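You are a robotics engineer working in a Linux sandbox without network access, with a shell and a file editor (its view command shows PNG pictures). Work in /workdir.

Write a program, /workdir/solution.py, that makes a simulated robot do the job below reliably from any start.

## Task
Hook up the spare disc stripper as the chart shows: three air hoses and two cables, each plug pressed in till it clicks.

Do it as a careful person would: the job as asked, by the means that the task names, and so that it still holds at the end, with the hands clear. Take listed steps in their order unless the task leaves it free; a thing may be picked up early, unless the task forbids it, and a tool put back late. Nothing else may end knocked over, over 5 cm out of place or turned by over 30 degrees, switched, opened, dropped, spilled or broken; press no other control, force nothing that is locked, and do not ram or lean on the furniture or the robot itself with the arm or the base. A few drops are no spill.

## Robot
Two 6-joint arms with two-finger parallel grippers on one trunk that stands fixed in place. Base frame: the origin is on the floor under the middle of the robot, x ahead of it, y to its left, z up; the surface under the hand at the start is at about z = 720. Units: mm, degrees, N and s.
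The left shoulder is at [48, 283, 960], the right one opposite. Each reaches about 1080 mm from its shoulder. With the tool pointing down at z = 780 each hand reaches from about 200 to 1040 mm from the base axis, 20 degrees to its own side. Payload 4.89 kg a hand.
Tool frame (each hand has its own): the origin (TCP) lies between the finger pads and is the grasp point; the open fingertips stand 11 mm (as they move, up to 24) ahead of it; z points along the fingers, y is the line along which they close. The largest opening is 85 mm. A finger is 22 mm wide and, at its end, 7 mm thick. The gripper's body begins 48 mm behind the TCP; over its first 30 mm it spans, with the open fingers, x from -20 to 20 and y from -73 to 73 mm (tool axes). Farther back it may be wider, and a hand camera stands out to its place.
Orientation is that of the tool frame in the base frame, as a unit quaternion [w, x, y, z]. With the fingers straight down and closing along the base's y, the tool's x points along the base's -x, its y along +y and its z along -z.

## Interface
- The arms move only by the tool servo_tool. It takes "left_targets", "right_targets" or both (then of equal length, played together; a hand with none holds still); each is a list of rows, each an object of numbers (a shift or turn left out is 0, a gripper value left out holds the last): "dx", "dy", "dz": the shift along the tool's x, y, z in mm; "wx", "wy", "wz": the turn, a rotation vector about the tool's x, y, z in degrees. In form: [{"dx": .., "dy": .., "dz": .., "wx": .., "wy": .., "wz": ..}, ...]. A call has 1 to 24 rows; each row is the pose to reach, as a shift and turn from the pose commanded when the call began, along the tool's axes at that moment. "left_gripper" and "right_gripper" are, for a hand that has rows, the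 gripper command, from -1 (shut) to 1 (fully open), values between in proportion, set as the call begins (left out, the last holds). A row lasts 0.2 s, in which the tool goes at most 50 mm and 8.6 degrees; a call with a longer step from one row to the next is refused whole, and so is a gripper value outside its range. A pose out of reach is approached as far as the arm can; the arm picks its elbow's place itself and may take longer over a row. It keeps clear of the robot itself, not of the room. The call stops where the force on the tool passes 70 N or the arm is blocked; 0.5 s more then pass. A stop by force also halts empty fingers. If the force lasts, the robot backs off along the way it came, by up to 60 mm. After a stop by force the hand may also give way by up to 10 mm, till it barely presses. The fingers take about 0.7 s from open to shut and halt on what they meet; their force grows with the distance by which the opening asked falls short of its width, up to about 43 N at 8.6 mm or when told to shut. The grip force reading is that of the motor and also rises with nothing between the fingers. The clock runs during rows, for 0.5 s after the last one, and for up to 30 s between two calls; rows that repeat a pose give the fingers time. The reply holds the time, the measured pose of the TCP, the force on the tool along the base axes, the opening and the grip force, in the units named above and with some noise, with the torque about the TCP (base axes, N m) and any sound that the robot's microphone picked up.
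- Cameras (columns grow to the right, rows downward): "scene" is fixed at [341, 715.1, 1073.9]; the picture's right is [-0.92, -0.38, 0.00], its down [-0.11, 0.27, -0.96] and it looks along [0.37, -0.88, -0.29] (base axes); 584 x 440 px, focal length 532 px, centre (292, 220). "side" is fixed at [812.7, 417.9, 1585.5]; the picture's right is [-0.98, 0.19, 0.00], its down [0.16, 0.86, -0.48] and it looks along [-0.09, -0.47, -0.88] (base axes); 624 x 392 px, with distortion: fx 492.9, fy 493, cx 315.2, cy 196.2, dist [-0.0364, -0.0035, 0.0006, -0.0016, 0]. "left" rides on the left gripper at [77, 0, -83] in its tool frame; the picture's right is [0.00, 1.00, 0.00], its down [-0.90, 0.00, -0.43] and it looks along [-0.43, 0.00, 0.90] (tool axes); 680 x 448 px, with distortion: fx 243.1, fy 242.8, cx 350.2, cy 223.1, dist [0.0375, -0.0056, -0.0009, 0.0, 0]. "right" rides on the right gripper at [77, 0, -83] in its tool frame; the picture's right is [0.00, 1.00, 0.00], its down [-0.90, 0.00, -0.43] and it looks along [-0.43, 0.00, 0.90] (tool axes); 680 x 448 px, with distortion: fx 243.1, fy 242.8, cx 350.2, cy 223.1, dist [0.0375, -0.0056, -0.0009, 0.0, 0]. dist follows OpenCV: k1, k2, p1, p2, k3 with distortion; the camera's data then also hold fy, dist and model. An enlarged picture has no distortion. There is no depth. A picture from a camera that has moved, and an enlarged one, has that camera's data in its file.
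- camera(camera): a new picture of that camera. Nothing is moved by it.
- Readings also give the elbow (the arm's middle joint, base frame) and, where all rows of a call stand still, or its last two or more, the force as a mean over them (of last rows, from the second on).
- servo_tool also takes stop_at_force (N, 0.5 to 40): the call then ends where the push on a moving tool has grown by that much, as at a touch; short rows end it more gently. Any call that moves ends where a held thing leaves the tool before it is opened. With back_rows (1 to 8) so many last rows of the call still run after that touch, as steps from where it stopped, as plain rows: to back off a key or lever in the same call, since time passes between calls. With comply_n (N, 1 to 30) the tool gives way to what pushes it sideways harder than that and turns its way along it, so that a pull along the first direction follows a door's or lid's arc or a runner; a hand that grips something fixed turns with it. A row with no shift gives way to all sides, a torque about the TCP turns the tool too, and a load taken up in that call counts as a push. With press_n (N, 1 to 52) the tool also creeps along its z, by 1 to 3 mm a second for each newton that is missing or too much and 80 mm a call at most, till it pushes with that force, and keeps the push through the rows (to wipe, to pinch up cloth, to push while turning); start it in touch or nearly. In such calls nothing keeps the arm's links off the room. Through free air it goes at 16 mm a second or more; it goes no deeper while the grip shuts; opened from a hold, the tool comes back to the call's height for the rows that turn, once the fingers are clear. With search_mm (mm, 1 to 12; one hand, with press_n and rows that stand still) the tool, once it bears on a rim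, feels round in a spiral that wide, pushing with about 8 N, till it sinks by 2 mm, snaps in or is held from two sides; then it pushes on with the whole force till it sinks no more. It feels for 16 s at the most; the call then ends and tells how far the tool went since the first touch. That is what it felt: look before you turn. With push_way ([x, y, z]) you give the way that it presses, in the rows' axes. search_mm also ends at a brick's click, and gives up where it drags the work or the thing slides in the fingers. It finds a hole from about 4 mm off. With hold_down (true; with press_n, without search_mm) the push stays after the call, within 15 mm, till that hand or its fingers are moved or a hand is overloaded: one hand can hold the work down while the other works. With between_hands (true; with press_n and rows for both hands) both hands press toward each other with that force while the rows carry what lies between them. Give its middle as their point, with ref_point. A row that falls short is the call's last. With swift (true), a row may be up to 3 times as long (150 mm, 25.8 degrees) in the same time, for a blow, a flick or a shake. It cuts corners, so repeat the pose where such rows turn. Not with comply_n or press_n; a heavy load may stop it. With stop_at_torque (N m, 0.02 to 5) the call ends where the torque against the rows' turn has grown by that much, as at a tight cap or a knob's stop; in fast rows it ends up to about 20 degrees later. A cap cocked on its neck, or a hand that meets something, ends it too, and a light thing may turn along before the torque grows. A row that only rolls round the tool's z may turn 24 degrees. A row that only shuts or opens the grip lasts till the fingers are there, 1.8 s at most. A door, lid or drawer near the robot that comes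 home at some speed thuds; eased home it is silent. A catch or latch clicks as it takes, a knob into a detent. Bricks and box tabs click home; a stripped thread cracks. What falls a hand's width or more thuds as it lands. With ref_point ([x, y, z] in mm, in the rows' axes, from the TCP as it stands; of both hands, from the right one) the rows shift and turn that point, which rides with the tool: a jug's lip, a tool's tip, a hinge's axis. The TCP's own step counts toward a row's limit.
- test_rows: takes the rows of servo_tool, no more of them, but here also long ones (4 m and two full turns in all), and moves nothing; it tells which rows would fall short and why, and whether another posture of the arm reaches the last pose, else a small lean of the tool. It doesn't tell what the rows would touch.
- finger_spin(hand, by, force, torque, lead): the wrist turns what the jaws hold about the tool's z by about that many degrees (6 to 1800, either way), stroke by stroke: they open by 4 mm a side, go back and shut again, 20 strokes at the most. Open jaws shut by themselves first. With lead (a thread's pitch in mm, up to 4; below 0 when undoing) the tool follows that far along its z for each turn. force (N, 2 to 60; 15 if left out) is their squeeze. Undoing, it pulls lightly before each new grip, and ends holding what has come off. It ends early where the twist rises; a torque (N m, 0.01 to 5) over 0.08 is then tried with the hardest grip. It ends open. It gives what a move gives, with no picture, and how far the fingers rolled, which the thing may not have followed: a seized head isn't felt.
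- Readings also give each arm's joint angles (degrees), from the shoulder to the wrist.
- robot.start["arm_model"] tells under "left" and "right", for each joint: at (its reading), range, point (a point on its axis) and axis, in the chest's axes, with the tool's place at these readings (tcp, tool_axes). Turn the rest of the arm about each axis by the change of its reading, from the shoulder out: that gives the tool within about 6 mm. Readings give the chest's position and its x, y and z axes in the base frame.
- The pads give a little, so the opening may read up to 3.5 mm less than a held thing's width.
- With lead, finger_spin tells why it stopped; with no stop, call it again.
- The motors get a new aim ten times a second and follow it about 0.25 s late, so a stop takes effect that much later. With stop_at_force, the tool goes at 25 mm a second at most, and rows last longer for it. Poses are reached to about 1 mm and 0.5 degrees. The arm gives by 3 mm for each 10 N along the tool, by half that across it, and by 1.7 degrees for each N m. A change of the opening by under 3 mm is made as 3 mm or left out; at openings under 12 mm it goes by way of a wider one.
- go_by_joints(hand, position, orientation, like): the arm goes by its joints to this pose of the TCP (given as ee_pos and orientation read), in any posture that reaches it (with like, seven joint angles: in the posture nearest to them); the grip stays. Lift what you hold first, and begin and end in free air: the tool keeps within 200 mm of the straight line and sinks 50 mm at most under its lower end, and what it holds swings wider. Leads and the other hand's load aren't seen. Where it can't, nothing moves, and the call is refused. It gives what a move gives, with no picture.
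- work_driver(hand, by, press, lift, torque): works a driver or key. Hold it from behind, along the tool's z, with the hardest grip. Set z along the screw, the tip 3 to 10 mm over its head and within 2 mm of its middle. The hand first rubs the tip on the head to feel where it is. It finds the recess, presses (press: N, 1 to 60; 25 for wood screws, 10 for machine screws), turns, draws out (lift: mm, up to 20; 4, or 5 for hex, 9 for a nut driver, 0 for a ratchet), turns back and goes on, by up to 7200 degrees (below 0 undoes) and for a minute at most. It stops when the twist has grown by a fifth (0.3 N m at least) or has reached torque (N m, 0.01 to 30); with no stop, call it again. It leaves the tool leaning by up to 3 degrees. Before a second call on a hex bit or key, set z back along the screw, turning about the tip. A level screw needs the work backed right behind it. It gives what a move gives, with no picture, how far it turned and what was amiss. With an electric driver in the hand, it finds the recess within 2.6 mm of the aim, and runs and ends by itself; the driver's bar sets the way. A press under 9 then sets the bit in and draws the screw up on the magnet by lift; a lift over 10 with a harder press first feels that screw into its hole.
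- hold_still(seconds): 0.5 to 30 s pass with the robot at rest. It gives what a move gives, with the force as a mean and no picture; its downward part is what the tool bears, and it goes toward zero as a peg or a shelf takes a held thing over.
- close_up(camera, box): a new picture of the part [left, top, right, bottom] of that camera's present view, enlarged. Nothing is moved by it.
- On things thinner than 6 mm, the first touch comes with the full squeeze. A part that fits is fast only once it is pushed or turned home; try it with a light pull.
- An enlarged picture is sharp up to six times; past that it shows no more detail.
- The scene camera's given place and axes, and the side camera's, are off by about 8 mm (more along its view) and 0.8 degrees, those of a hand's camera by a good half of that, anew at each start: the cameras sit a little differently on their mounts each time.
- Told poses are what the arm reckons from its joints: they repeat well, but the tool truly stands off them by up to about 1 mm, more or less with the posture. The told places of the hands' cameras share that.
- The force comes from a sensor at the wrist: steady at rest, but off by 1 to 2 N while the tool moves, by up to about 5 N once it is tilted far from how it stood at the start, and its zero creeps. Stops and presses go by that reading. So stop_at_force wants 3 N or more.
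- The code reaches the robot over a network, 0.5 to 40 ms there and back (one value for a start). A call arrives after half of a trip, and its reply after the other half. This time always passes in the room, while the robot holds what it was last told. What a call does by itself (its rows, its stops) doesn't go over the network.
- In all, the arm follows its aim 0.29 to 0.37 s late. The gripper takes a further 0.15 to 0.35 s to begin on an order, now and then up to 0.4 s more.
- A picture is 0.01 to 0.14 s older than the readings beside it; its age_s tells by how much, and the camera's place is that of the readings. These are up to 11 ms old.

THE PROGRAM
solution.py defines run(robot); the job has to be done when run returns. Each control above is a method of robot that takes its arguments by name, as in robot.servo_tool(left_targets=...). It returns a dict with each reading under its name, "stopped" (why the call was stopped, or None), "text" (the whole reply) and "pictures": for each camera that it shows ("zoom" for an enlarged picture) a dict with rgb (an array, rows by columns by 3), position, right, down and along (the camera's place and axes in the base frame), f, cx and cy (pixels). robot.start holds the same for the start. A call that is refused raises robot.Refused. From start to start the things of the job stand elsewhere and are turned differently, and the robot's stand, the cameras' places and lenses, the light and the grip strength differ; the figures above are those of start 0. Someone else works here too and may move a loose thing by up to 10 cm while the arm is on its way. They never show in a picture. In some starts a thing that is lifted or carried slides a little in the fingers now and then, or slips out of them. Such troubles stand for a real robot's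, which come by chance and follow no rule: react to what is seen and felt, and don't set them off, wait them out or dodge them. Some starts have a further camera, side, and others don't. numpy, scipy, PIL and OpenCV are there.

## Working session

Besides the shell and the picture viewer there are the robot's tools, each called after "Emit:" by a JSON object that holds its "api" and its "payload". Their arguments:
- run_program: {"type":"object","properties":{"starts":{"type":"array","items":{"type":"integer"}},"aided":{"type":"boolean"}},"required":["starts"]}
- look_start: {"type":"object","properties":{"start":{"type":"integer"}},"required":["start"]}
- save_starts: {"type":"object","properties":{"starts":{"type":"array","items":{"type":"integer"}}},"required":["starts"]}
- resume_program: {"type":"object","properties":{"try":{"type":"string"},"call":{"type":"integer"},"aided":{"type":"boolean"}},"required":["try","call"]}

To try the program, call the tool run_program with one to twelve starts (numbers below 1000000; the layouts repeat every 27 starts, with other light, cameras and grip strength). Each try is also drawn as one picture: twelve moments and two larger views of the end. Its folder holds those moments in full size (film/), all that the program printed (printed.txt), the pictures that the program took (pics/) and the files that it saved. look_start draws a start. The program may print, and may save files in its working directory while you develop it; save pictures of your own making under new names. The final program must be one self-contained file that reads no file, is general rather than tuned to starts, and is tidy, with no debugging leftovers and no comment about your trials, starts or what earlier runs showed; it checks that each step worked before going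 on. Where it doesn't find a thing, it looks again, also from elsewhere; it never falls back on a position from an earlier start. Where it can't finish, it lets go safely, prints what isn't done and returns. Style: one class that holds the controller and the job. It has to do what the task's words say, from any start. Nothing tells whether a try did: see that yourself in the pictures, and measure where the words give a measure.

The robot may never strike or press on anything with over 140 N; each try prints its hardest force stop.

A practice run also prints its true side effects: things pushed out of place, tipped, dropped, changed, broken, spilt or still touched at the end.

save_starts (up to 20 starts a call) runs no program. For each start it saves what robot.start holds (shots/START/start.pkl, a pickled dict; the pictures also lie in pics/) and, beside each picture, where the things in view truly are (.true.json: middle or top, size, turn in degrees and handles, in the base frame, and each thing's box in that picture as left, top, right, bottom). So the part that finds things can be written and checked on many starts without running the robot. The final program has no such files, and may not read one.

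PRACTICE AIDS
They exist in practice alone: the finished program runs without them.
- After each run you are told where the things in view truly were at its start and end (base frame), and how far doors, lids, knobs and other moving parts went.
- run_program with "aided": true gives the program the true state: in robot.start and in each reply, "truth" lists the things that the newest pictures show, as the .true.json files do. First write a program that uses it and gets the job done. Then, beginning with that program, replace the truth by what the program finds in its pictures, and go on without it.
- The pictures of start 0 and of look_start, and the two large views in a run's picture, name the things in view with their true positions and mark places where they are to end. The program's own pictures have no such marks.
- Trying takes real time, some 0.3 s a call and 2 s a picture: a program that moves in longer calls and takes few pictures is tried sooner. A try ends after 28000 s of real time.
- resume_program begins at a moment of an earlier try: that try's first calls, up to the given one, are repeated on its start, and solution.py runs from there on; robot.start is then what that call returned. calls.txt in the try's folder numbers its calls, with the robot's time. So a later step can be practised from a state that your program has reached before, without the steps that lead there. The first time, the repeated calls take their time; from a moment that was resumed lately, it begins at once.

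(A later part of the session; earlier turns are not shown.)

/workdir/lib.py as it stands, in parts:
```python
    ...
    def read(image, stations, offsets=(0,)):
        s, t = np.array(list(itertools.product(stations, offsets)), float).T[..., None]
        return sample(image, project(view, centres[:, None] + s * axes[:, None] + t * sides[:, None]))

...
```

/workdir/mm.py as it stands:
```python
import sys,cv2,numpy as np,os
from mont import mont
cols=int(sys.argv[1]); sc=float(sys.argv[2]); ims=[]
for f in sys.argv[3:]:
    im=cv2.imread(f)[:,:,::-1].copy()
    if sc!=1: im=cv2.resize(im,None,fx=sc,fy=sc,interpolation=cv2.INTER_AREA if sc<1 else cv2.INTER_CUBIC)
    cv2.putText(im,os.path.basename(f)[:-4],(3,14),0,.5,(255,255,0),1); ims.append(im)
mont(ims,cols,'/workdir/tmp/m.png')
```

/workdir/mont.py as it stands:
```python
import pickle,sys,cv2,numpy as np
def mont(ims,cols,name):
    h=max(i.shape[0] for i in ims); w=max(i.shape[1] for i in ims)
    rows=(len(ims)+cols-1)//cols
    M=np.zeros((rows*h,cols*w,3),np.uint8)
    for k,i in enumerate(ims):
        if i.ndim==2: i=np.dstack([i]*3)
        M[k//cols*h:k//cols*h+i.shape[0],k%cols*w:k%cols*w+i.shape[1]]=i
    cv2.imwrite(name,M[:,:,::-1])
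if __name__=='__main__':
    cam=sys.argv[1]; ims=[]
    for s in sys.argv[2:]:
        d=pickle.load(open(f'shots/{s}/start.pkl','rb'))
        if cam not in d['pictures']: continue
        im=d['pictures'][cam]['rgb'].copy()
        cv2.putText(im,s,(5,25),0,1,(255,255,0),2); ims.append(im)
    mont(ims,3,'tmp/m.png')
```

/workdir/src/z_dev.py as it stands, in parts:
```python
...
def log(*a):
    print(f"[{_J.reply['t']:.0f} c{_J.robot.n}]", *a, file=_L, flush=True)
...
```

```bash
cd /workdir && sed -n 280,296p src/d_job.py; cat src/a_head.py; cat src/z_dev.py; cat lg.sh
```

```text
                + max(45 - box_distance(local, BLOCKS), 0) + 0.4 * max(-130 - local[0], 0))

    def setbacks(self, plug):
        return sum(np.linalg.norm(plug.centre - place) < 15 for place in self.failures)

    def plan_plugging(self, plugs, names):
        """The best grasp from which a plug goes straight into one of the sockets, or None."""
        plans = []
        for plug, name in itertools.product(plugs, names):
            if self.setbacks(plug) < 2:
                for grasp in itertools.islice(self.grasps(plug, PLUGGING_STYLES), 12):
                    if self.seating_pose(grasp.hand, grasp.held, name):
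                        grasp.socket = name
                        grasp.cost += 40 * self.setbacks(plug) + np.linalg.norm(plug.centre - self.socket(name)) / 50
                        grasp.cost += sum(self.drag_cost(other, name) for other in plugs if other is not plug)
                        plans.append(grasp)
                        break
"""Hook up the spare disc stripper: three air hoses and two cables, ten plugs in all.

The hand cameras find the plate and are calibrated on its sockets. Each plug is found where it
lies, taken with the hand leaning by 45 degrees, stood upright, measured in the fingers and pressed
into its socket till it clicks. A plug that cannot be taken that way is first laid somewhere better.
Units are mm, degrees and N; places are in the base frame unless they are called local (plate frame).
"""
import functools
import itertools
from types import SimpleNamespace as Record

import cv2
import numpy as np
from scipy import ndimage
from scipy.optimize import least_squares
from scipy.spatial.transform import Rotation

# The chart: each lead with its two sockets.
CHART = {
    "blue": ("AIR", "P"),
    "red": ("A", "SHUT"),
    "green": ("B", "OPEN"),
    "grey": ("COIL", "OUT"),
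    "yellow": ("EYE", "IN"),
}
CABLES = ("grey", "yellow")
LEAD_LENGTH = {"blue": 290, "red": 320, "green": 320, "grey": 340, "yellow": 260}

# The plate in its own frame: y runs along the row of sockets, x to the back, z up from the bench.
SOCKETS = {
    "AIR": (-22, 200, 28), "P": (0, 124, 34), "A": (0, 82, 34), "B": (0, 40, 34),
    "COIL": (0, -4, 34), "SHUT": (0, -82, 36), "OPEN": (0, -128, 36),
    "OUT": (0, -202, 32), "IN": (0, -248, 32), "EYE": (0, -314, 62),
}
# Solid parts as (x from, x to, y from, y to, top).
PLATE = (-83, 67, -361, 262, 4)
BLOCKS = [
    (-52, 42, 179, 221, 28), (-3, 33, 182, 218, 41), (-39, 21, -29, 147, 34),
    (-38, 21, -151, -59, 36), (21, 58, -142, -68, 34), (57, 62, -144, -66, 44),
    (-38, 20, -271, -179, 32), (-38, 20, -335, -293, 62),
]
PAINTED_BLOCKS = {"blue": BLOCKS[4:5], "yellow": BLOCKS[6:7]}
FITTINGS = [
    (-65, 52, 188, 213, 11), (-50, 33, 48, 72, 11), (-50, -38, -117, -93, 11),
    (-50, 33, -238, -213, 11), (-50, 33, -330, -305, 11),
    (-77, -65, 243, 255, 10), (49, 61, 243, 255, 10),
    (-77, -65, -355, -343, 10), (49, 61, -355, -343, 10),
]

CHART_HALF_WIDTH = 210
CHART_SLOPE = np.array([0.574, 0.0, 0.819])

# A plug's radius along its axis, from the lead's end to the collar; its pin runs on to PIN_TIP.
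PLUG_PROFILE = [(-27, 2.9), (-22.01, 3.9), (-22, 5.0), (-19, 7.8), (1, 7.8), (1.01, 7.5), (9, 7.5)]
PIN_TIP, PIN_LENGTH, BODY_MIDDLE, BODY_RADIUS = 22.0, 13.0, -9.0, 7.9
SEATED_HEIGHT = PIN_TIP - PIN_LENGTH
GRIP_STATION, PAD_TIP, PAD_HALF_WIDTH = -11.5, 24.0, 11.0

# Ways to take a plug or its lead, as (cost, lean, depth, camera side), and the rolls about its axis.
PLUGGING_STYLES = [(abs(lean - 45) / 2 + 8 * (6.5 - depth), lean, depth, 1)
                   for lean in (45, 53, 37) for depth in (6.5, 5.5, 4.5)]
SHIFTING_STYLES = [(abs(lean - 90) / 6 + 5 * (6.5 - depth), lean, depth, side)
                   for lean in range(45, 136, 15) for depth in (6.5, 4.5, 2.5) for side in (1, -1)]
TUGGING_STYLES = [(abs(lean - 90) / 4 + 12 - depth, lean, depth, side)
                  for lean in (90, 65, 115) for depth in (12, 0.8) for side in (1, -1)]
ROLLS = (0, -5, 5, -12, 12, -25, 25, -45, 45, -70, 70, -100, 100, -135, 135)

FRONT_LOOKOUT, BACK_LOOKOUT, FURTHER_LOOKOUTS = (-50, 170), (160, 170), [(60, 120), (70, 350), (-130, 250)]
UPWARD_GIVE, SIDEWAYS_GIVE = 0.48, 0.3  # mm for each N on the leaning hand

HANDS = ("left", "right")
SIDE = {"left": 1, "right": -1}
BENCH_Z = 720.0
UP = np.array([0.0, 0.0, 1.0])
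FINGERS_DOWN = np.diag([-1.0, 1.0, -1.0])




# ======================================================== development wrapper
import pickle, time, traceback
np.set_printoptions(suppress=True, precision=1, linewidth=220)
_L = None; _J = None; _PICS = []; _T = {}
def log(*a):
    print(f"[{_J.reply['t']:.0f} c{_J.robot.n}]", *a, file=_L, flush=True)
def _pl(p):
    if not p: return str(p)
    return f"{p.centre} h{np.degrees(np.arctan2(p.axis[1], p.axis[0])):.0f} e{np.degrees(np.arcsin(p.axis[2])):.0f}" + ''.join(f" {k[0]}{getattr(p, k):.2f}" for k in ('support', 'likeness') if hasattr(p, k))
def _hd(h):
    return str(h) if not h else f"{h.centre} lean {np.degrees(np.arctan2(h.axis[0], h.axis[2])):.1f} s{getattr(h, 'support', 0):.2f}"
def _truth(col):
    return [(t['centre'], t['yaw'], t.get('tilt')) for t in _T.get('last', []) if t['name'].startswith(col) and t['name'].endswith('plug')]
class _Robot:
    def __init__(self, r): self.r = r; self.start = r.start; self.Refused = r.Refused; self.n = 0
    def __getattr__(self, k):
        def f(**a):
            out = getattr(self.r, k)(**a); self.n += 1
            print(self.n, k, {q: (len(v), np.round(list(v[-1].values()), 1).tolist()) if 'targets' in q else v for q, v in a.items()}, '\n', out['text'], file=_T['texts'], flush=True)
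            if out.get('truth'): _T['last'] = out['truth']
            if k == 'servo_tool' and (out['stopped'] or 'heard' in out['text'] or 'press_n' in a or 'out of reach' in out['text']):
                h = 'left' if 'left_targets' in a else 'right'
                log('    servo', h, {q: a[q] for q in ('stop_at_force', 'press_n') if q in a}, out[h + '_ee_pos'], out[h + '_wrist_force'], 'open', out[h + '_opening'], str(out['stopped'])[:90], [l for l in out['text'].split('\n') if 'heard' in l or 'search' in l or 'out of reach' in l])
            if k == 'servo_tool' and _FILM and max(np.linalg.norm(list(v[-1].values())) for q, v in a.items() if 'targets' in q) > 25 and _J.chart is not None:
                _snap()
            return out
        return f
_FILM = False
def _snap():
    S = _J.robot.start['pictures']; cam = 'side' if 'side' in S else 'scene'
    px = project(make_view(S[cam], np.zeros(6)), plate_to_base(_J.plate, [[x, y, z] for x in (-170, 230) for y in (-380, 330) for z in (0, 130)]))
    h, w = S[cam]['rgb'].shape[:2]; box = np.r_[np.maximum(px.min(0), 0), np.minimum(px.max(0), [w, h])].astype(int).tolist()
    n = _J.robot.n; im = _J.robot.close_up(camera=cam, box=box)['pictures']['zoom']['rgb']; cv2.imwrite(f'f{n:03d}.png', im[..., ::-1])
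def _wrap(owner, name, show):
    old = owner[name] if isinstance(owner, dict) else getattr(owner, name, None)
    if old is None: return
    def f(*a, **k):
        t = time.process_time(); out = old(*a, **k); s = show(out, *a)
        if s is not None: log(name, s, f"({time.process_time() - t:.1f}s)")
        return out
    if isinstance(owner, dict): owner[name] = f
    else: setattr(owner, name, f)
def _gr(g, *a):
    return str(g) if not g else f"{g.hand} {_pl(g.plug)} -> {g.socket} held {_hd(g.held)} wrist {g.to_wrist.round(2).tolist()} open {g.opening} cost {g.cost:.0f}"
def _view(v, s, hand, p):
    q = {k: x for k, x in p.items() if k != 'rgb'}
    cv2.imwrite(f'v{s.robot.n:03d}.png', p['rgb'][..., ::-1])
    q.update(hand=hand, tool=s.pose(hand), opening=s.opening(hand), n=s.robot.n, truth=_T.get('last'), seated=set(s.seated)); _PICS.append(q)
def _state(s):
    pickle.dump({k: v for k, v in vars(s).items() if k not in ('robot', 'reply', 'views')}, open(f'state_{s.robot.n}.pkl', 'wb'))
_wrap(Hookup, 'view', _view)
_wrap(Hookup, 'calibrate', lambda o, s: f"{o} {s.plate} {s.mounts}")
_wrap(globals(), 'find_chart', lambda o, *a: str(o))
_wrap(globals(), 'measure_plug', lambda o, v, g: '      ' + _pl(o))
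_wrap(Hookup, 'confirm', lambda o, s, g: f"  {_pl(g)} => {_pl(o)}")
_wrap(Hookup, 'find_plugs', lambda o, s, c, n: f"{c} {n} {[_pl(p) for p in o]} TRUE {_truth(c)}")
_wrap(Hookup, 'plan_plugging', _gr); _wrap(Hookup, 'plan_shifting', _gr); _wrap(Hookup, 'plan_tugging', _gr)
_wrap(Hookup, 'pick', lambda o, s, g: f"{o} open {s.opening(g.hand)}")
_wrap(Hookup, 'look_in_hand', lambda o, s, h, c, e: f"{_hd(o)} open {s.opening(h)} " + (f"base {s.pose(h)[0] + s.pose(h)[1] @ o.centre} tilt {angle_between(s.pose(h)[1] @ o.axis, -UP):.1f}" if o else '') + f" TRUE {_truth(c)}")
_wrap(Hookup, 'press', lambda o, s, h, home, *a: f"{o} off {s.pose(h)[0] - home[0]}")
_wrap(globals(), 'measure_standing', lambda o, v, c, k: f'{c} {k} {o and round(o, 1)}')
_wrap(Hookup, 'tug', lambda o, s, g: (_state(s), 'done')[1])
_wrap(Hookup, 'carry', lambda o, *a: None if o else 'FAILED')
_wrap(Hookup, 'lay_down', lambda o, s, h, *a: f"{s.pose(h)[0]}")
_wrap(Hookup, 'inspect', lambda o, s, *a: f"{o} {sorted(s.seated)}")
_wrap(Hookup, 'handle', lambda o, s, g: (_state(s), f"seated {len(s.seated)} real {time.time() - _T['t0']:.0f}")[1])
def run(robot):
    global _L, _J
    _L = open('log.txt', 'w'); _T['t0'] = time.time()
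    _J = Hookup(_Robot(robot)); _T['texts'] = open('texts.txt', 'w')
    exec(open('/workdir/dev.cfg').read(), globals())
    if robot.start['t'] > 1:
        cfg = eval(open('/workdir/resume.cfg').read())
        st = pickle.load(open('/workdir/runs/' + cfg['state'], 'rb')); vars(_J).update(st); _J.robot.n = cfg['call']
        _J.robot.start = pickle.load(open(f"/workdir/shots/{cfg['start']}/start.pkl", 'rb')) if 'start' in cfg else robot.start
        Hookup.calibrate = lambda s: True
        if cfg.get('code'): Hookup.run = lambda s: exec(cfg['code'], globals(), dict(self=s))
    try:
        _J.run()
    except Exception:
        log(traceback.format_exc()); print('CRASH', traceback.format_exc()[-300:])
    pickle.dump(dict(pics=_PICS, **{k: v for k, v in vars(_J).items() if k not in ('robot', 'reply', 'views')}), open('data.pkl', 'wb'))
    log('END', sorted(set(SOCKETS) - _J.seated), 'real', round(time.time() - _T['t0']))
cut -c1-${2:-215} runs/$1/log.txt | grep -v "measure_plug\|^  \|confirm\|handle seated\|calibrate" | sed -e "s/(right hand)\|(left hand)//; s/: the force on the tool changed by as much as was asked; the c\?//; s/{'stop_at_force': \([0-9]*\)}/F\1/; s/ None \[\]//; s/([0-9.]*s)$//; s/\.0\b//g; s/, / /g; s/  */ /g"
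```

```bash
cd /workdir && ls runs/014_start13 | head -20; grep -n -E "c(26[0-9]|27[0-9]|28[0-5])\]" runs/014_start13/log.txt | cut -c1-220
```

```text
calls.txt
data.pkl
film
film.png
log.txt
pics
printed.txt
solution.py
state_108.pkl
state_135.pkl
state_161.pkl
state_189.pkl
state_215.pkl
state_243.pkl
state_288.pkl
state_331.pkl
state_362.pkl
state_45.pkl
state_72.pkl
state_89.pkl
150:[430 c261] look_in_hand [ 4.4 -0.2 27.1] lean 63.3 s0.94 open 15.2 base [695.9  -4.5 794.1] tilt 3.7 TRUE [([697.0, -5.0, 795.0], -15.0, 3), ([698.0, -202.0, 761.0], -91.0, 0)] (0.3s)
151:[444 c269] press False off [ 0.4  0.1 -1. ] (0.0s)
152:[456 c274] measure_standing grey [697.7  -4.1 754.3] 3.6 (0.0s)
153:[478 c285] press False off [-0.1 -0.   0.6] (0.0s)
```

```bash
cd /workdir && cat > tx.py <<'E'
import sys,re
run,a,b=sys.argv[1],int(sys.argv[2]),int(sys.argv[3])
t=open(f'runs/{run}/texts.txt').read()
parts=re.split(r'(?m)^(?=\d+ (?:servo_tool|camera|close_up|hold_still|go_by_joints) )',t)
for p in parts:
    if not p.strip(): continue
    n=int(p.split()[0])
    if a<=n<=b:
        L=p.split('\n'); head=L[0]
        if 'servo_tool' not in head: print(head[:100]); continue
        h='left' if 'left_targets' in head else 'right'
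        keep=[l.split(':',1)[1].strip() for l in L[1:] if re.match(r'\s*'+h+r'_(ee_pos|wrist_force|mean force|moment|opening)',l)]
        ex=[l for l in L[1:] if 'heard' in l or 'stopped' in l or 'reach' in l]
        print(head.replace('servo_tool ','').replace('_targets','')[:95],'|',' '.join(keep).replace(', ',' '),ex or '')
E
python3 tx.py 014_start13 258 287; grep -A22 "^266 " runs/014_start13/texts.txt | cut -c1-200
```

```text
258 close_up {'camera': 'right', 'box': [256, 201, 445, 326]} 
259 {'right': (24, [-126.6, -20.5, -193.0, -6.5, -39.8, 124.5])}  | [695.3 -17.1 869.9] [-0.4 0.5 0.2] [-0.09 -0.1 -0.09] 15.2 
260 {'right': (14, [31.6, 24.7, 48.7, 36.9, -26.6, 37.1])}  | [674.8 -4.3 811.6] [-2.1 -1.2 1.0] [0.15 0.04 0.15] 15.2 
261 close_up {'camera': 'right', 'box': [257, 203, 444, 326]} 
262 {'right': (4, [12.8, 0.5, 8.3, 0.0, -3.7, 0.5])}  | [675.6 -3.4 795.9] [-2.4 -1.7 1.4] [-2.27 -1.33 1.64] [0.19 0.06 0.22] 15.2 
263 {'right': (7, [8.9, -0.0, 4.5, 0.0, -0.0, 0.0])}  | [675.1 -3.5 788.1] [-4.2 -3.0 6.4] [-4.41 -2.89 6.27] [0.07 0.06 0.1] 15.2 
264 {'right': (6, [6.8, -0.5, 2.7, -0.0, 0.0, -0.0])}  | [674.9 -4.0 783.7] [-2.2 -1.8 10.9] [-2.29 -1.89 11.02] [0.13 -0.13 0.14] 15.2 
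265 {'right': (4, [3.3, -0.2, 1.6, 0.0, 0.0, 0.0])}  | [674.6 -3.9 782.4] [-2.6 -2.1 16.9] [-2.7 -1.89 16.61] [0.14 -0.2 0.15] 15.2 
266 {'right': (4, [3.5, -0.2, 1.5, -0.0, 0.0, -0.0])}  | [674.4 -3.9 781.4] [-1.9 -1.5 22.8] [-2.1 -1.88 22.69] [0.04 -0.3 0.05] 15.2 
267 {'right': (4, [3.4, -0.2, 1.7, -0.0, -0.0, -0.0])}  | [674.9 -4.2 779.6] [-0.6 -1.1 26.5] [-0.67 -0.91 26.57] [0.12 -0.42 0.15] 15.2 
268 {'right': (4, [4.2, 0.1, 2.5, -0.0, 0.0, -0.0])}  | [675.5 -3.8 777.8] [-2.2 -3.1 31.9] [-2.1 -2.74 31.58] [0.05 -0.49 0.13] 15.2 
269 {'right': (8, [-13.1, -0.2, -5.9, -0.0, -0.0, -0.0])}  | [675.9 -3.8 778.4] [0.8 1.1 4.5] [0.83 1.17 4.79] [0.17 -0.06 0.14] 15.2 
270 {'right': (3, [0]), 'right_gripper': -0.3647058823529412}  | [675.9 -3.8 778.4] [-2.4 -1.0 1.4] [-2.29 -0.93 1.89] [0.14 0.06 0.12] 26.9 
271 {'right': (5, [0.0, -0.0, -45.0, 0.0, -0.0, 0.0])}  | [636.0 -4.7 797.6] [-1.8 -1.3 0.9] [0.16 0.04 0.14] 26.9 
272 {'right': (14, [-165.1, -214.6, -13.0, 0.1, 63.4, -0.2])}  | [696.5 -220.3 949.4] [-0.3 0.6 -0.8] [-0.1 -0.06 -0.01] 26.9 
273 {'left': (20, [-148.3, -438.7, 161.5, -0.1, -45.0, 0.1]), 'right': (20, [68.9, 19.8, 89.1,  | [627.7 101.0 859.1] [-3.5 -1.7 -1.9] [-3.85 -1.78 -1.51] [0.21 -0.51 0.15] 85.1 
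274 close_up {'camera': 'left', 'box': [162, 158, 279, 235]} 
275 {'left': (9, [-50.4, 19.1, -78.6, 0.1, 45.0, 0.1]), 'right': (9, [-49.3, -19.5, -78.0, 0.2, | [608.6 119.8 950.8] [0.2 -0.5 0.2] [-0.23 -0.4 0.12] [0.07 0.04 -0.03] 85.1 
276 {'left': (11, [128.0, 420.7, -67.0, 0.2, -0.2, 0.1])}  | [480.6 540.5 1018.7] [0.1 -0.8 0.6] [0.11 0.03 -0.01] 85.1 
277 {'right': (11, [-41.5, 216.2, 130.2, -0.1, -45.0, 0.1]), 'right_gripper': -0.36470588235294 | [649.9 -3.7 819.6] [-1.9 -0.5 1.3] [0.1 -0.07 0.05] 27.2 
278 {'right': (10, [0.7, -0.2, 44.6, -0.2, -0.1, -0.2]), 'stop_at_force': 10}  | [680.3 -4.4 787.5] [-2.0 -0.9 1.1] [0.11 -0.07 0.08] 27.2 
279 {'right': (3, [0]), 'right_gripper': -1.0}  | [680.3 -4.4 787.5] [-1.8 -0.6 1.3] [-2.14 -0.63 1.14] [0.08 -0.06 0.07] 15.2 
280 {'right': (4, [3.1, -0.0, 3.1, -0.0, 0.0, -0.0])}  | [680.1 -4.4 787.4] [-2.9 -1.9 8.9] [-3.23 -1.77 8.8] [0.08 -0.14 0.08] 15.2 
281 {'right': (4, [3.4, -0.4, 2.9, -0.0, 0.0, -0.0])}  | [679.9 -4.4 787.2] [-4.1 -2.7 17.0] [-3.93 -2.71 16.73] [0.01 -0.28 0.04] 15.2 
282 {'right': (4, [2.9, -0.6, 2.1, 0.0, -0.0, 0.0])}  | [679.6 -4.3 787.0] [-2.0 -1.6 23.5] [-2.21 -1.64 23.21] [0.01 -0.37 0.02] 15.2 
283 {'right': (4, [2.4, -0.3, 2.3, -0.0, 0.0, -0.0])}  | [680.3 -4.3 786.3] [-2.6 -1.1 27.9] [-2.59 -0.71 27.82] [0.13 -0.52 0.08] 15.2 
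284 {'right': (4, [3.0, -0.1, 2.6, -0.0, 0.0, -0.0])}  | [680.3 -4.1 783.9] [-0.7 -0.6 30.7] [-0.63 -0.55 30.85] [0.06 -0.68 0.05] 15.2 
285 {'right': (8, [-10.8, 0.2, -9.4, -0.0, 0.0, -0.0])}  | [680.8 -4.1 784.5] [-0.1 0.9 4.7] [-0.34 1.23 5.03] [0.14 -0.31 0.08] 15.2 
286 {'right': (3, [0]), 'right_gripper': -0.3647058823529412}  | [680.7 -4.1 784.5] [-2.2 -0.5 1.5] [-2.35 -0.4 1.28] [0.09 -0.04 0.05] 26.9 
287 {'right': (5, [-0.5, 0.2, -45.0, -0.0, -0.0, -0.0])}  | [648.7 -5.2 814.1] [-1.5 -0.4 0.6] [0.09 -0.09 -0.01] 26.9 
266 servo_tool {'right_targets': (4, [3.5, -0.2, 1.5, -0.0, 0.0, -0.0])} 
 t: 438.5
left_ee_pos: [478.8, 539.3, 1021.2]
left_orientation: [0.0, 0.0, 1.0, -0.001]
left_wrist_force: [0.1, -0.5, 0.1]
left_mean force: [0.15, -0.47, 0.14]
left_moment: [0.07, 0.02, -0.02]
left_opening: 85.1
left_finger_force: 0.1
left_joint angles: [-33.8, -8.0, 0.0, 115.5, 107.4, 89.9, -33.9]
left_elbow: [15.0, 381.0, 1381.1]
right_ee_pos: [674.4, -3.9, 781.4]
right_orientation: [0.535, 0.006, 0.845, 0.002]
right_wrist_force: [-1.9, -1.5, 22.8]
right_mean force: [-2.1, -1.88, 22.69]
right_moment: [0.04, -0.3, 0.05]
right_opening: 15.2
right_finger_force: 31.3
right_joint angles: [33.0, 61.3, 0.0, 98.2, 220.1, 119.6, 16.2]
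right_elbow: [368.9, -211.0, 1164.0]
right joints allow a turn about the tool's z of: [150.0, -190.0]
chest position: [-0.5, -0.1, 959.9]
chest axes: [[1.0, 0.0, 0.0005], [0.0, 1.0, 0.0], [-0.0005, 0.0, 1.0]]
```

```bash
cd /workdir && ls runs/014_start13/v2[5-9]*.png runs/014_start13/v36*.png; python3 mm.py 2 1 runs/014_start13/v258.png runs/014_start13/v261.png runs/014_start13/v274.png runs/014_start13/v367.png
```

```text
runs/014_start13/v252.png
runs/014_start13/v255.png
runs/014_start13/v258.png
runs/014_start13/v261.png
runs/014_start13/v274.png
runs/014_start13/v290.png
runs/014_start13/v291.png
runs/014_start13/v292.png
runs/014_start13/v293.png
runs/014_start13/v294.png
runs/014_start13/v295.png
runs/014_start13/v296.png
runs/014_start13/v297.png
runs/014_start13/v298.png
runs/014_start13/v364.png
runs/014_start13/v365.png
runs/014_start13/v366.png
runs/014_start13/v367.png
runs/014_start13/v368.png
runs/014_start13/v369.png
```

View /workdir/tmp/m.png

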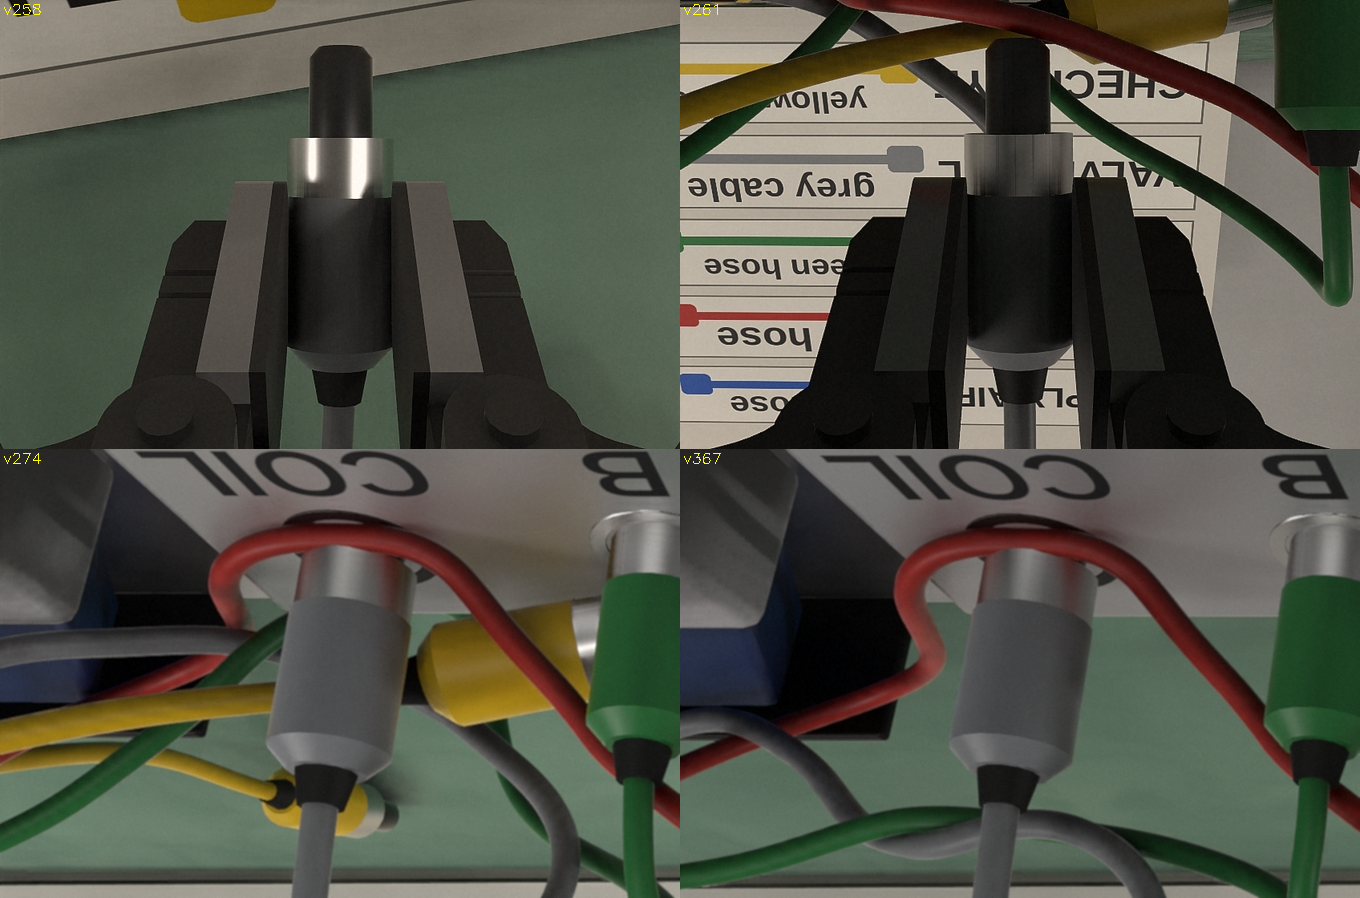

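```bash
cd /workdir && cat > hic.py <<'E'
import sys,re
# prints only the unusual lines of the logs
for run in sys.argv[1:]:
    print('==',run); last=''
    for l in open(f'runs/{run}/log.txt'):
        l=l.rstrip(); s=re.sub(r'\s+',' ',re.sub(r'\.0\b|\([0-9.]*s\)$|,','',l))
        w=l.split(); k=w[2] if len(w)>2 and l[0]=='[' else ''
        odd=False
        if k=='find_plugs': odd=l.split('TRUE')[0].count("'[")<int(w[4]); fp=s
        if k=='plan_plugging':
            last=s; odd=w[3]=='None'
            if odd: print(fp[:170])
        if k in('plan_shifting','plan_tugging','tug','carry','lay_down','END','sweep','Traceback','press_again'): odd=True
        if k=='pick' and w[3]!='True': odd=True; print(last[:150])
        if k=='press': odd=w[3]!='True'
        if k=='find_chart': odd=w[3]=='None'
        if k=='look_in_hand':
            m=re.search(r'tilt ([0-9.]+)',l); odd=not m or 8<float(m[1])<45
        if k=='servo': odd="['heard: snap']" not in l or 'press_n' in l or 'stopped' in l
        if k=='measure_standing': odd=w[-2]=='None' or abs(float(w[-2])+0.5)>1.4
        if k=='inspect': odd=w[3]!='[]'; s=s.split('] [')[0]
        if l[0]!='[': odd=True
        if odd: print(s.replace('stopped in row','row').replace('; the commanded pose is now the','').replace(': the force on the tool changed by as much as was asked','F')[:170])
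E
python3 hic.py 014_start1 014_start16 014_start12
```

```text
== 014_start1
[256 c165] find_plugs green 1 ['[ 777.8 -242. 727.9] h-104 e0'] TRUE [([698 -10 763] -15 1) ([778 -242 728] -15 90)] 
[256 c165] plan_plugging None 
[256 c165] plan_shifting right [ 777.8 -242. 727.9] h-104 e0 -> None held [ 8.8 0. 24.6] lean 75 s0.00 wrist [0.08 -0.02 1] open 28 cost 19 
[277 c175] lay_down [ 818. -217.7 750.7] 
[382 c236] find_plugs grey 1 ['[919.3 -20.7 727.5] h55 e8'] TRUE [([922 -25 728] -28 90) ([698 -252 761] 179 0)] 
[382 c236] plan_plugging None 
[382 c236] plan_shifting right [919.3 -20.7 727.5] h55 e8 -> None held [ 3.5 0. 27.2] lean 60 s0.00 wrist [-0.08 -0.11 0.99] open 28 cost 45 
[382 c236] plan_plugging None 
[395 c239] pick False open 28.3 
[407 c247] find_plugs grey 1 ['[774.5 35.2 727.9] h93 e-0'] TRUE [([775 35 728] 2 90) ([698 -252 761] 179 0)] 
[407 c247] plan_plugging None 
[407 c247] plan_shifting left [774.5 35.2 727.9] h93 e-0 -> None held [11.6 0. 21.5] lean 90 s0.00 wrist [-0 0 1] open 28 cost 28 
[429 c257] lay_down [827.9 -38.7 750.1] 
[588 c356] measure_standing yellow [ 698. -298.1 752.2] 2 
[612 c371] press False off [-0.3 -0.2 -1. ] 
[619 c374] inspect ['IN'
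[634 c388] END [] real 861
== 014_start16
[56 c40] servo right {'press_n': 10} [651.9 199.5 780.5] [-4 3 9.4] open 15.4 None []
[83 c46] press False off [-1.5 -0.6 -2. ] 
[95 c51] measure_standing blue [675.3 200.1 748.2] 4.7 
[124 c65] inspect ['AIR'
[256 c149] find_plugs green 2 ['[775. 156. 727.9] h92 e0' '[ 743. -156.2 739.2] h-93 e-31'] TRUE [([776 156 728] 2 90) ([743 -156 740] 115 57)] 
[256 c149] plan_plugging None 
[256 c149] plan_shifting left [775. 156. 727.9] h92 e0 -> None held [11.6 0. 21.5] lean 90 s0.00 wrist [0 0 1] open 28 cost 23 
[278 c159] lay_down [817.9 155.1 750.3] 
[391 c228] servo right {'stop_at_force': 6} [853.2 -186.1 759.6] [0.8 -1 2] open 28.2 row 5 (right hand)F; the []
[378 c223] plan_plugging right [ 848.5 -205.7 727.9] h-103 e0 -> COIL held [ 3.7 0. 26.9] lean 53 s0.00 wrist [0 0 1] open 28 cost 39 
[394 c230] pick False open 0 
[600 c355] END [] real 820
== 014_start12
[240 c161] find_plugs green 1 ['[776.9 -38.6 727.9] h-78 e0'] TRUE [([698 140 763] 105 0) ([776 -38 728] -168 90)] 
[240 c161] plan_plugging None 
[240 c161] plan_shifting None 
[244 c164] plan_tugging left [768.5 39.6 733. ] h-90 e-17 -> None held [11.6 0. 23.2] lean 90 s0.00 wrist [-0.09 -0.28 0.95] open 28 cost 45 
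[269 c172] lay_down [794.3 29.1 751.5] 
[278 c175] tug done 
[374 c239] find_plugs grey 1 ['[1011.9 -160.8 727.9] h-17 e0'] TRUE [([698 -102 761] -8 0) ([1012 -161 728] 65 88)] 
[374 c239] plan_plugging None 
[374 c239] plan_shifting None 
[380 c242] plan_tugging right [ 981.7 -151.9 728.5] h-19 e-1 -> None held [ 0.4 0. 28.4] lean 65 s0.00 wrist [0.01 -0 1] open 28 cost 29 
[408 c250] lay_down [844.6 -8.5 754.6] 
[417 c254] tug done 
[564 c346] END [] real 756
```

```bash
cd /workdir && ls runs/014_start13/film; python3 mm.py 2 1 runs/014_start13/v290.png runs/014_start13/v291.png runs/014_start13/v245.png runs/014_start13/v246.png
```

```text
00_0s.png
01_27s.png
02_67s.png
03_96s.png
04_126s.png
05_177s.png
06_220s.png
07_305s.png
08_382s.png
09_476s.png
10_662s.png
11_731s.png
```

```bash
cd /workdir && python3 tx.py 014_start16 34 46;  python3 tx.py 014_start16 56 62; grep -E "c(33|36)\] look" runs/014_start16/log.txt | cut -c1-250;  grep -E "measure_standing yellow" runs/014_start1/log.txt | cut -c1-100; python3 mm.py 2 1 runs/014_start16/v036.png runs/014_start16/v051.png runs/014_start1/v356.png runs/014_start13/v291.png
```

```text
34 {'right': (24, [-251.8, -49.3, -357.1, -9.9, -62.1, 89.1])}  | [614.9 169.5 870.7] [-1.1 1.2 -0.2] [-0.14 -0.17 -0.04] 15.4 
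35 {'right': (8, [1.9, 24.6, 74.4, 5.3, -8.7, 6.3])}  | [654.2 199.0 809.0] [-1.4 0.9 0.4] [-0.08 -0.13 0.01] 15.4 
36 close_up {'camera': 'right', 'box': [266, 221, 432, 331]} 
37 {'right': (4, [10.4, 1.5, 9.4, -0.2, -0.4, 0.8])}  | [653.5 200.4 795.6] [-1.0 1.1 0.7] [-1.3 1.14 0.6] [-0.09 -0.05 -0.03] 15.4 
38 {'right': (7, [7.2, -0.0, 6.9, 0.0, -0.0, 0.0])}  | [653.6 200.5 788.0] [-2.3 0.2 4.7] [-2.14 0.36 4.7] [-0.11 -0.21 -0.01] 15.4 
39 {'right': (4, [0.9, -0.2, 0.5, 0.0, -0.0, 0.0])}  | [653.6 200.5 787.6] [-2.2 0.1 5.9] [-2.18 0.05 5.79] [-0.13 -0.19 -0.03] 15.4 
40 {'right': (3, [0]), 'press_n': 10, 'search_mm': 5, 'push_way': [0.7255819066750618, -0.00157 | [651.9 199.5 780.5] [-4.0 3.0 9.4] [-1.42 -0.34 8.17] [-0.02 -0.16 0.02] 15.4 
41 {'right': (4, [0.8, -0.5, 0.6, 0.0, 0.0, 0.0])}  | [652.0 199.5 780.5] [-4.5 2.7 10.7] [-4.41 2.89 10.48] [-0.03 -0.2 0.03] 15.4 
42 {'right': (4, [3.2, 0.5, 1.6, -0.0, 0.0, -0.0])}  | [651.9 199.5 780.3] [-3.1 1.5 15.4] [-3.28 1.75 15.38] [-0.06 -0.33 0.0] 15.4 
43 {'right': (4, [3.3, 0.1, 2.2, -0.0, 0.0, -0.0])}  | [651.7 199.7 780.0] [-1.7 -0.3 22.2] [-2.09 0.29 22.12] [-0.04 -0.56 0.01] 15.4 
44 {'right': (4, [2.8, -0.3, 2.2, -0.0, 0.0, -0.0])}  | [651.7 199.3 779.2] [-2.4 1.7 26.2] [-2.41 1.89 26.2] [-0.03 -0.64 0.01] 15.4 
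45 {'right': (4, [3.6, 0.1, 2.7, -0.0, 0.0, -0.0])}  | [651.4 199.5 775.5] [-1.1 1.8 27.4] [-0.96 2.11 27.39] [-0.05 -0.76 0.02] 15.4 
46 {'right': (8, [-9.8, 0.7, -8.3, -0.0, 0.0, -0.0])}  | [652.2 199.7 776.0] [0.7 3.0 6.1] [0.62 3.01 5.99] [-0.05 -0.22 0.03] 15.4 
56 {'left': (3, [0]), 'left_gripper': -1.0}  | [658.1 200.5 782.8] [1.2 2.2 2.0] [0.84 2.0 1.79] [-0.07 0.28 -0.15] 15.4 
57 {'left': (4, [4.1, -0.0, 4.1, -0.0, -0.0, -0.0])}  | [657.9 200.0 782.5] [-3.5 4.4 13.8] [-3.31 4.08 13.63] [-0.07 0.18 -0.18] 15.4 
58 {'left': (4, [2.6, 0.6, 0.8, -0.0, -0.0, -0.0])}  | [657.6 200.5 781.5] [1.2 1.3 16.1] [1.15 1.52 16.15] [-0.06 -0.09 -0.15] 15.4 
59 {'left': (4, [2.9, -0.1, 2.9, 0.0, 0.0, 0.0])}  | [657.3 200.4 780.9] [-2.2 3.2 24.3] [-2.12 3.12 24.21] [-0.04 -0.08 -0.14] 15.4 
60 {'left': (4, [2.9, 0.3, 1.5, 0.0, -0.0, 0.0])}  | [657.0 200.5 780.6] [-0.1 2.2 28.9] [-0.11 2.19 28.86] [-0.08 -0.23 -0.16] 15.4 
61 {'left': (4, [3.0, 0.1, 2.4, 0.0, 0.0, 0.0])}  | [657.8 200.2 776.3] [4.7 0.8 28.4] [4.47 0.76 28.39] [-0.16 -0.32 -0.19] 15.4 ['heard: snap']
62 {'left': (8, [-10.1, -0.4, -7.9, 0.0, 0.0, 0.0])}  | [658.6 200.4 776.7] [3.5 0.4 3.4] [3.64 0.47 3.66] [-0.11 0.0 -0.15] 15.4 
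[43 c33] look_in_hand [-0.1  0.3 29.7] lean 45.6 s0.90 open 15.4 base [ 594.  -283.9  772. ] tilt 90.8 TRUE [([606.0, 52.0, 728.0], 0.0, 90), ([594.0, -285.0, 772.0], -178.0, 90)] (0.3s)
[51 c36] look_in_hand [ 0.1 -0.2 30. ] lean 46.2 s0.99 open 15.4 base [675.6 198.7 788. ] tilt 0.9 TRUE [([594.0, 125.0, 728.0], -131.0, 89), ([676.0, 198.0, 788.0], 171.0, 1)] (0.3s)
[588 c355] measure_standing yellow [ 698.  -364.1  782.2] -1.1 (0.1s)
[588 c356] measure_standing yellow [ 698.  -298.1  752.2] 2.0 (0.0s)
[624 c380] measure_standing yellow [ 698.  -364.1  782.2] -1.1 (0.1s)
[624 c381] measure_standing yellow [ 698.  -298.1  752.2] -1.0 (0.1s)
```

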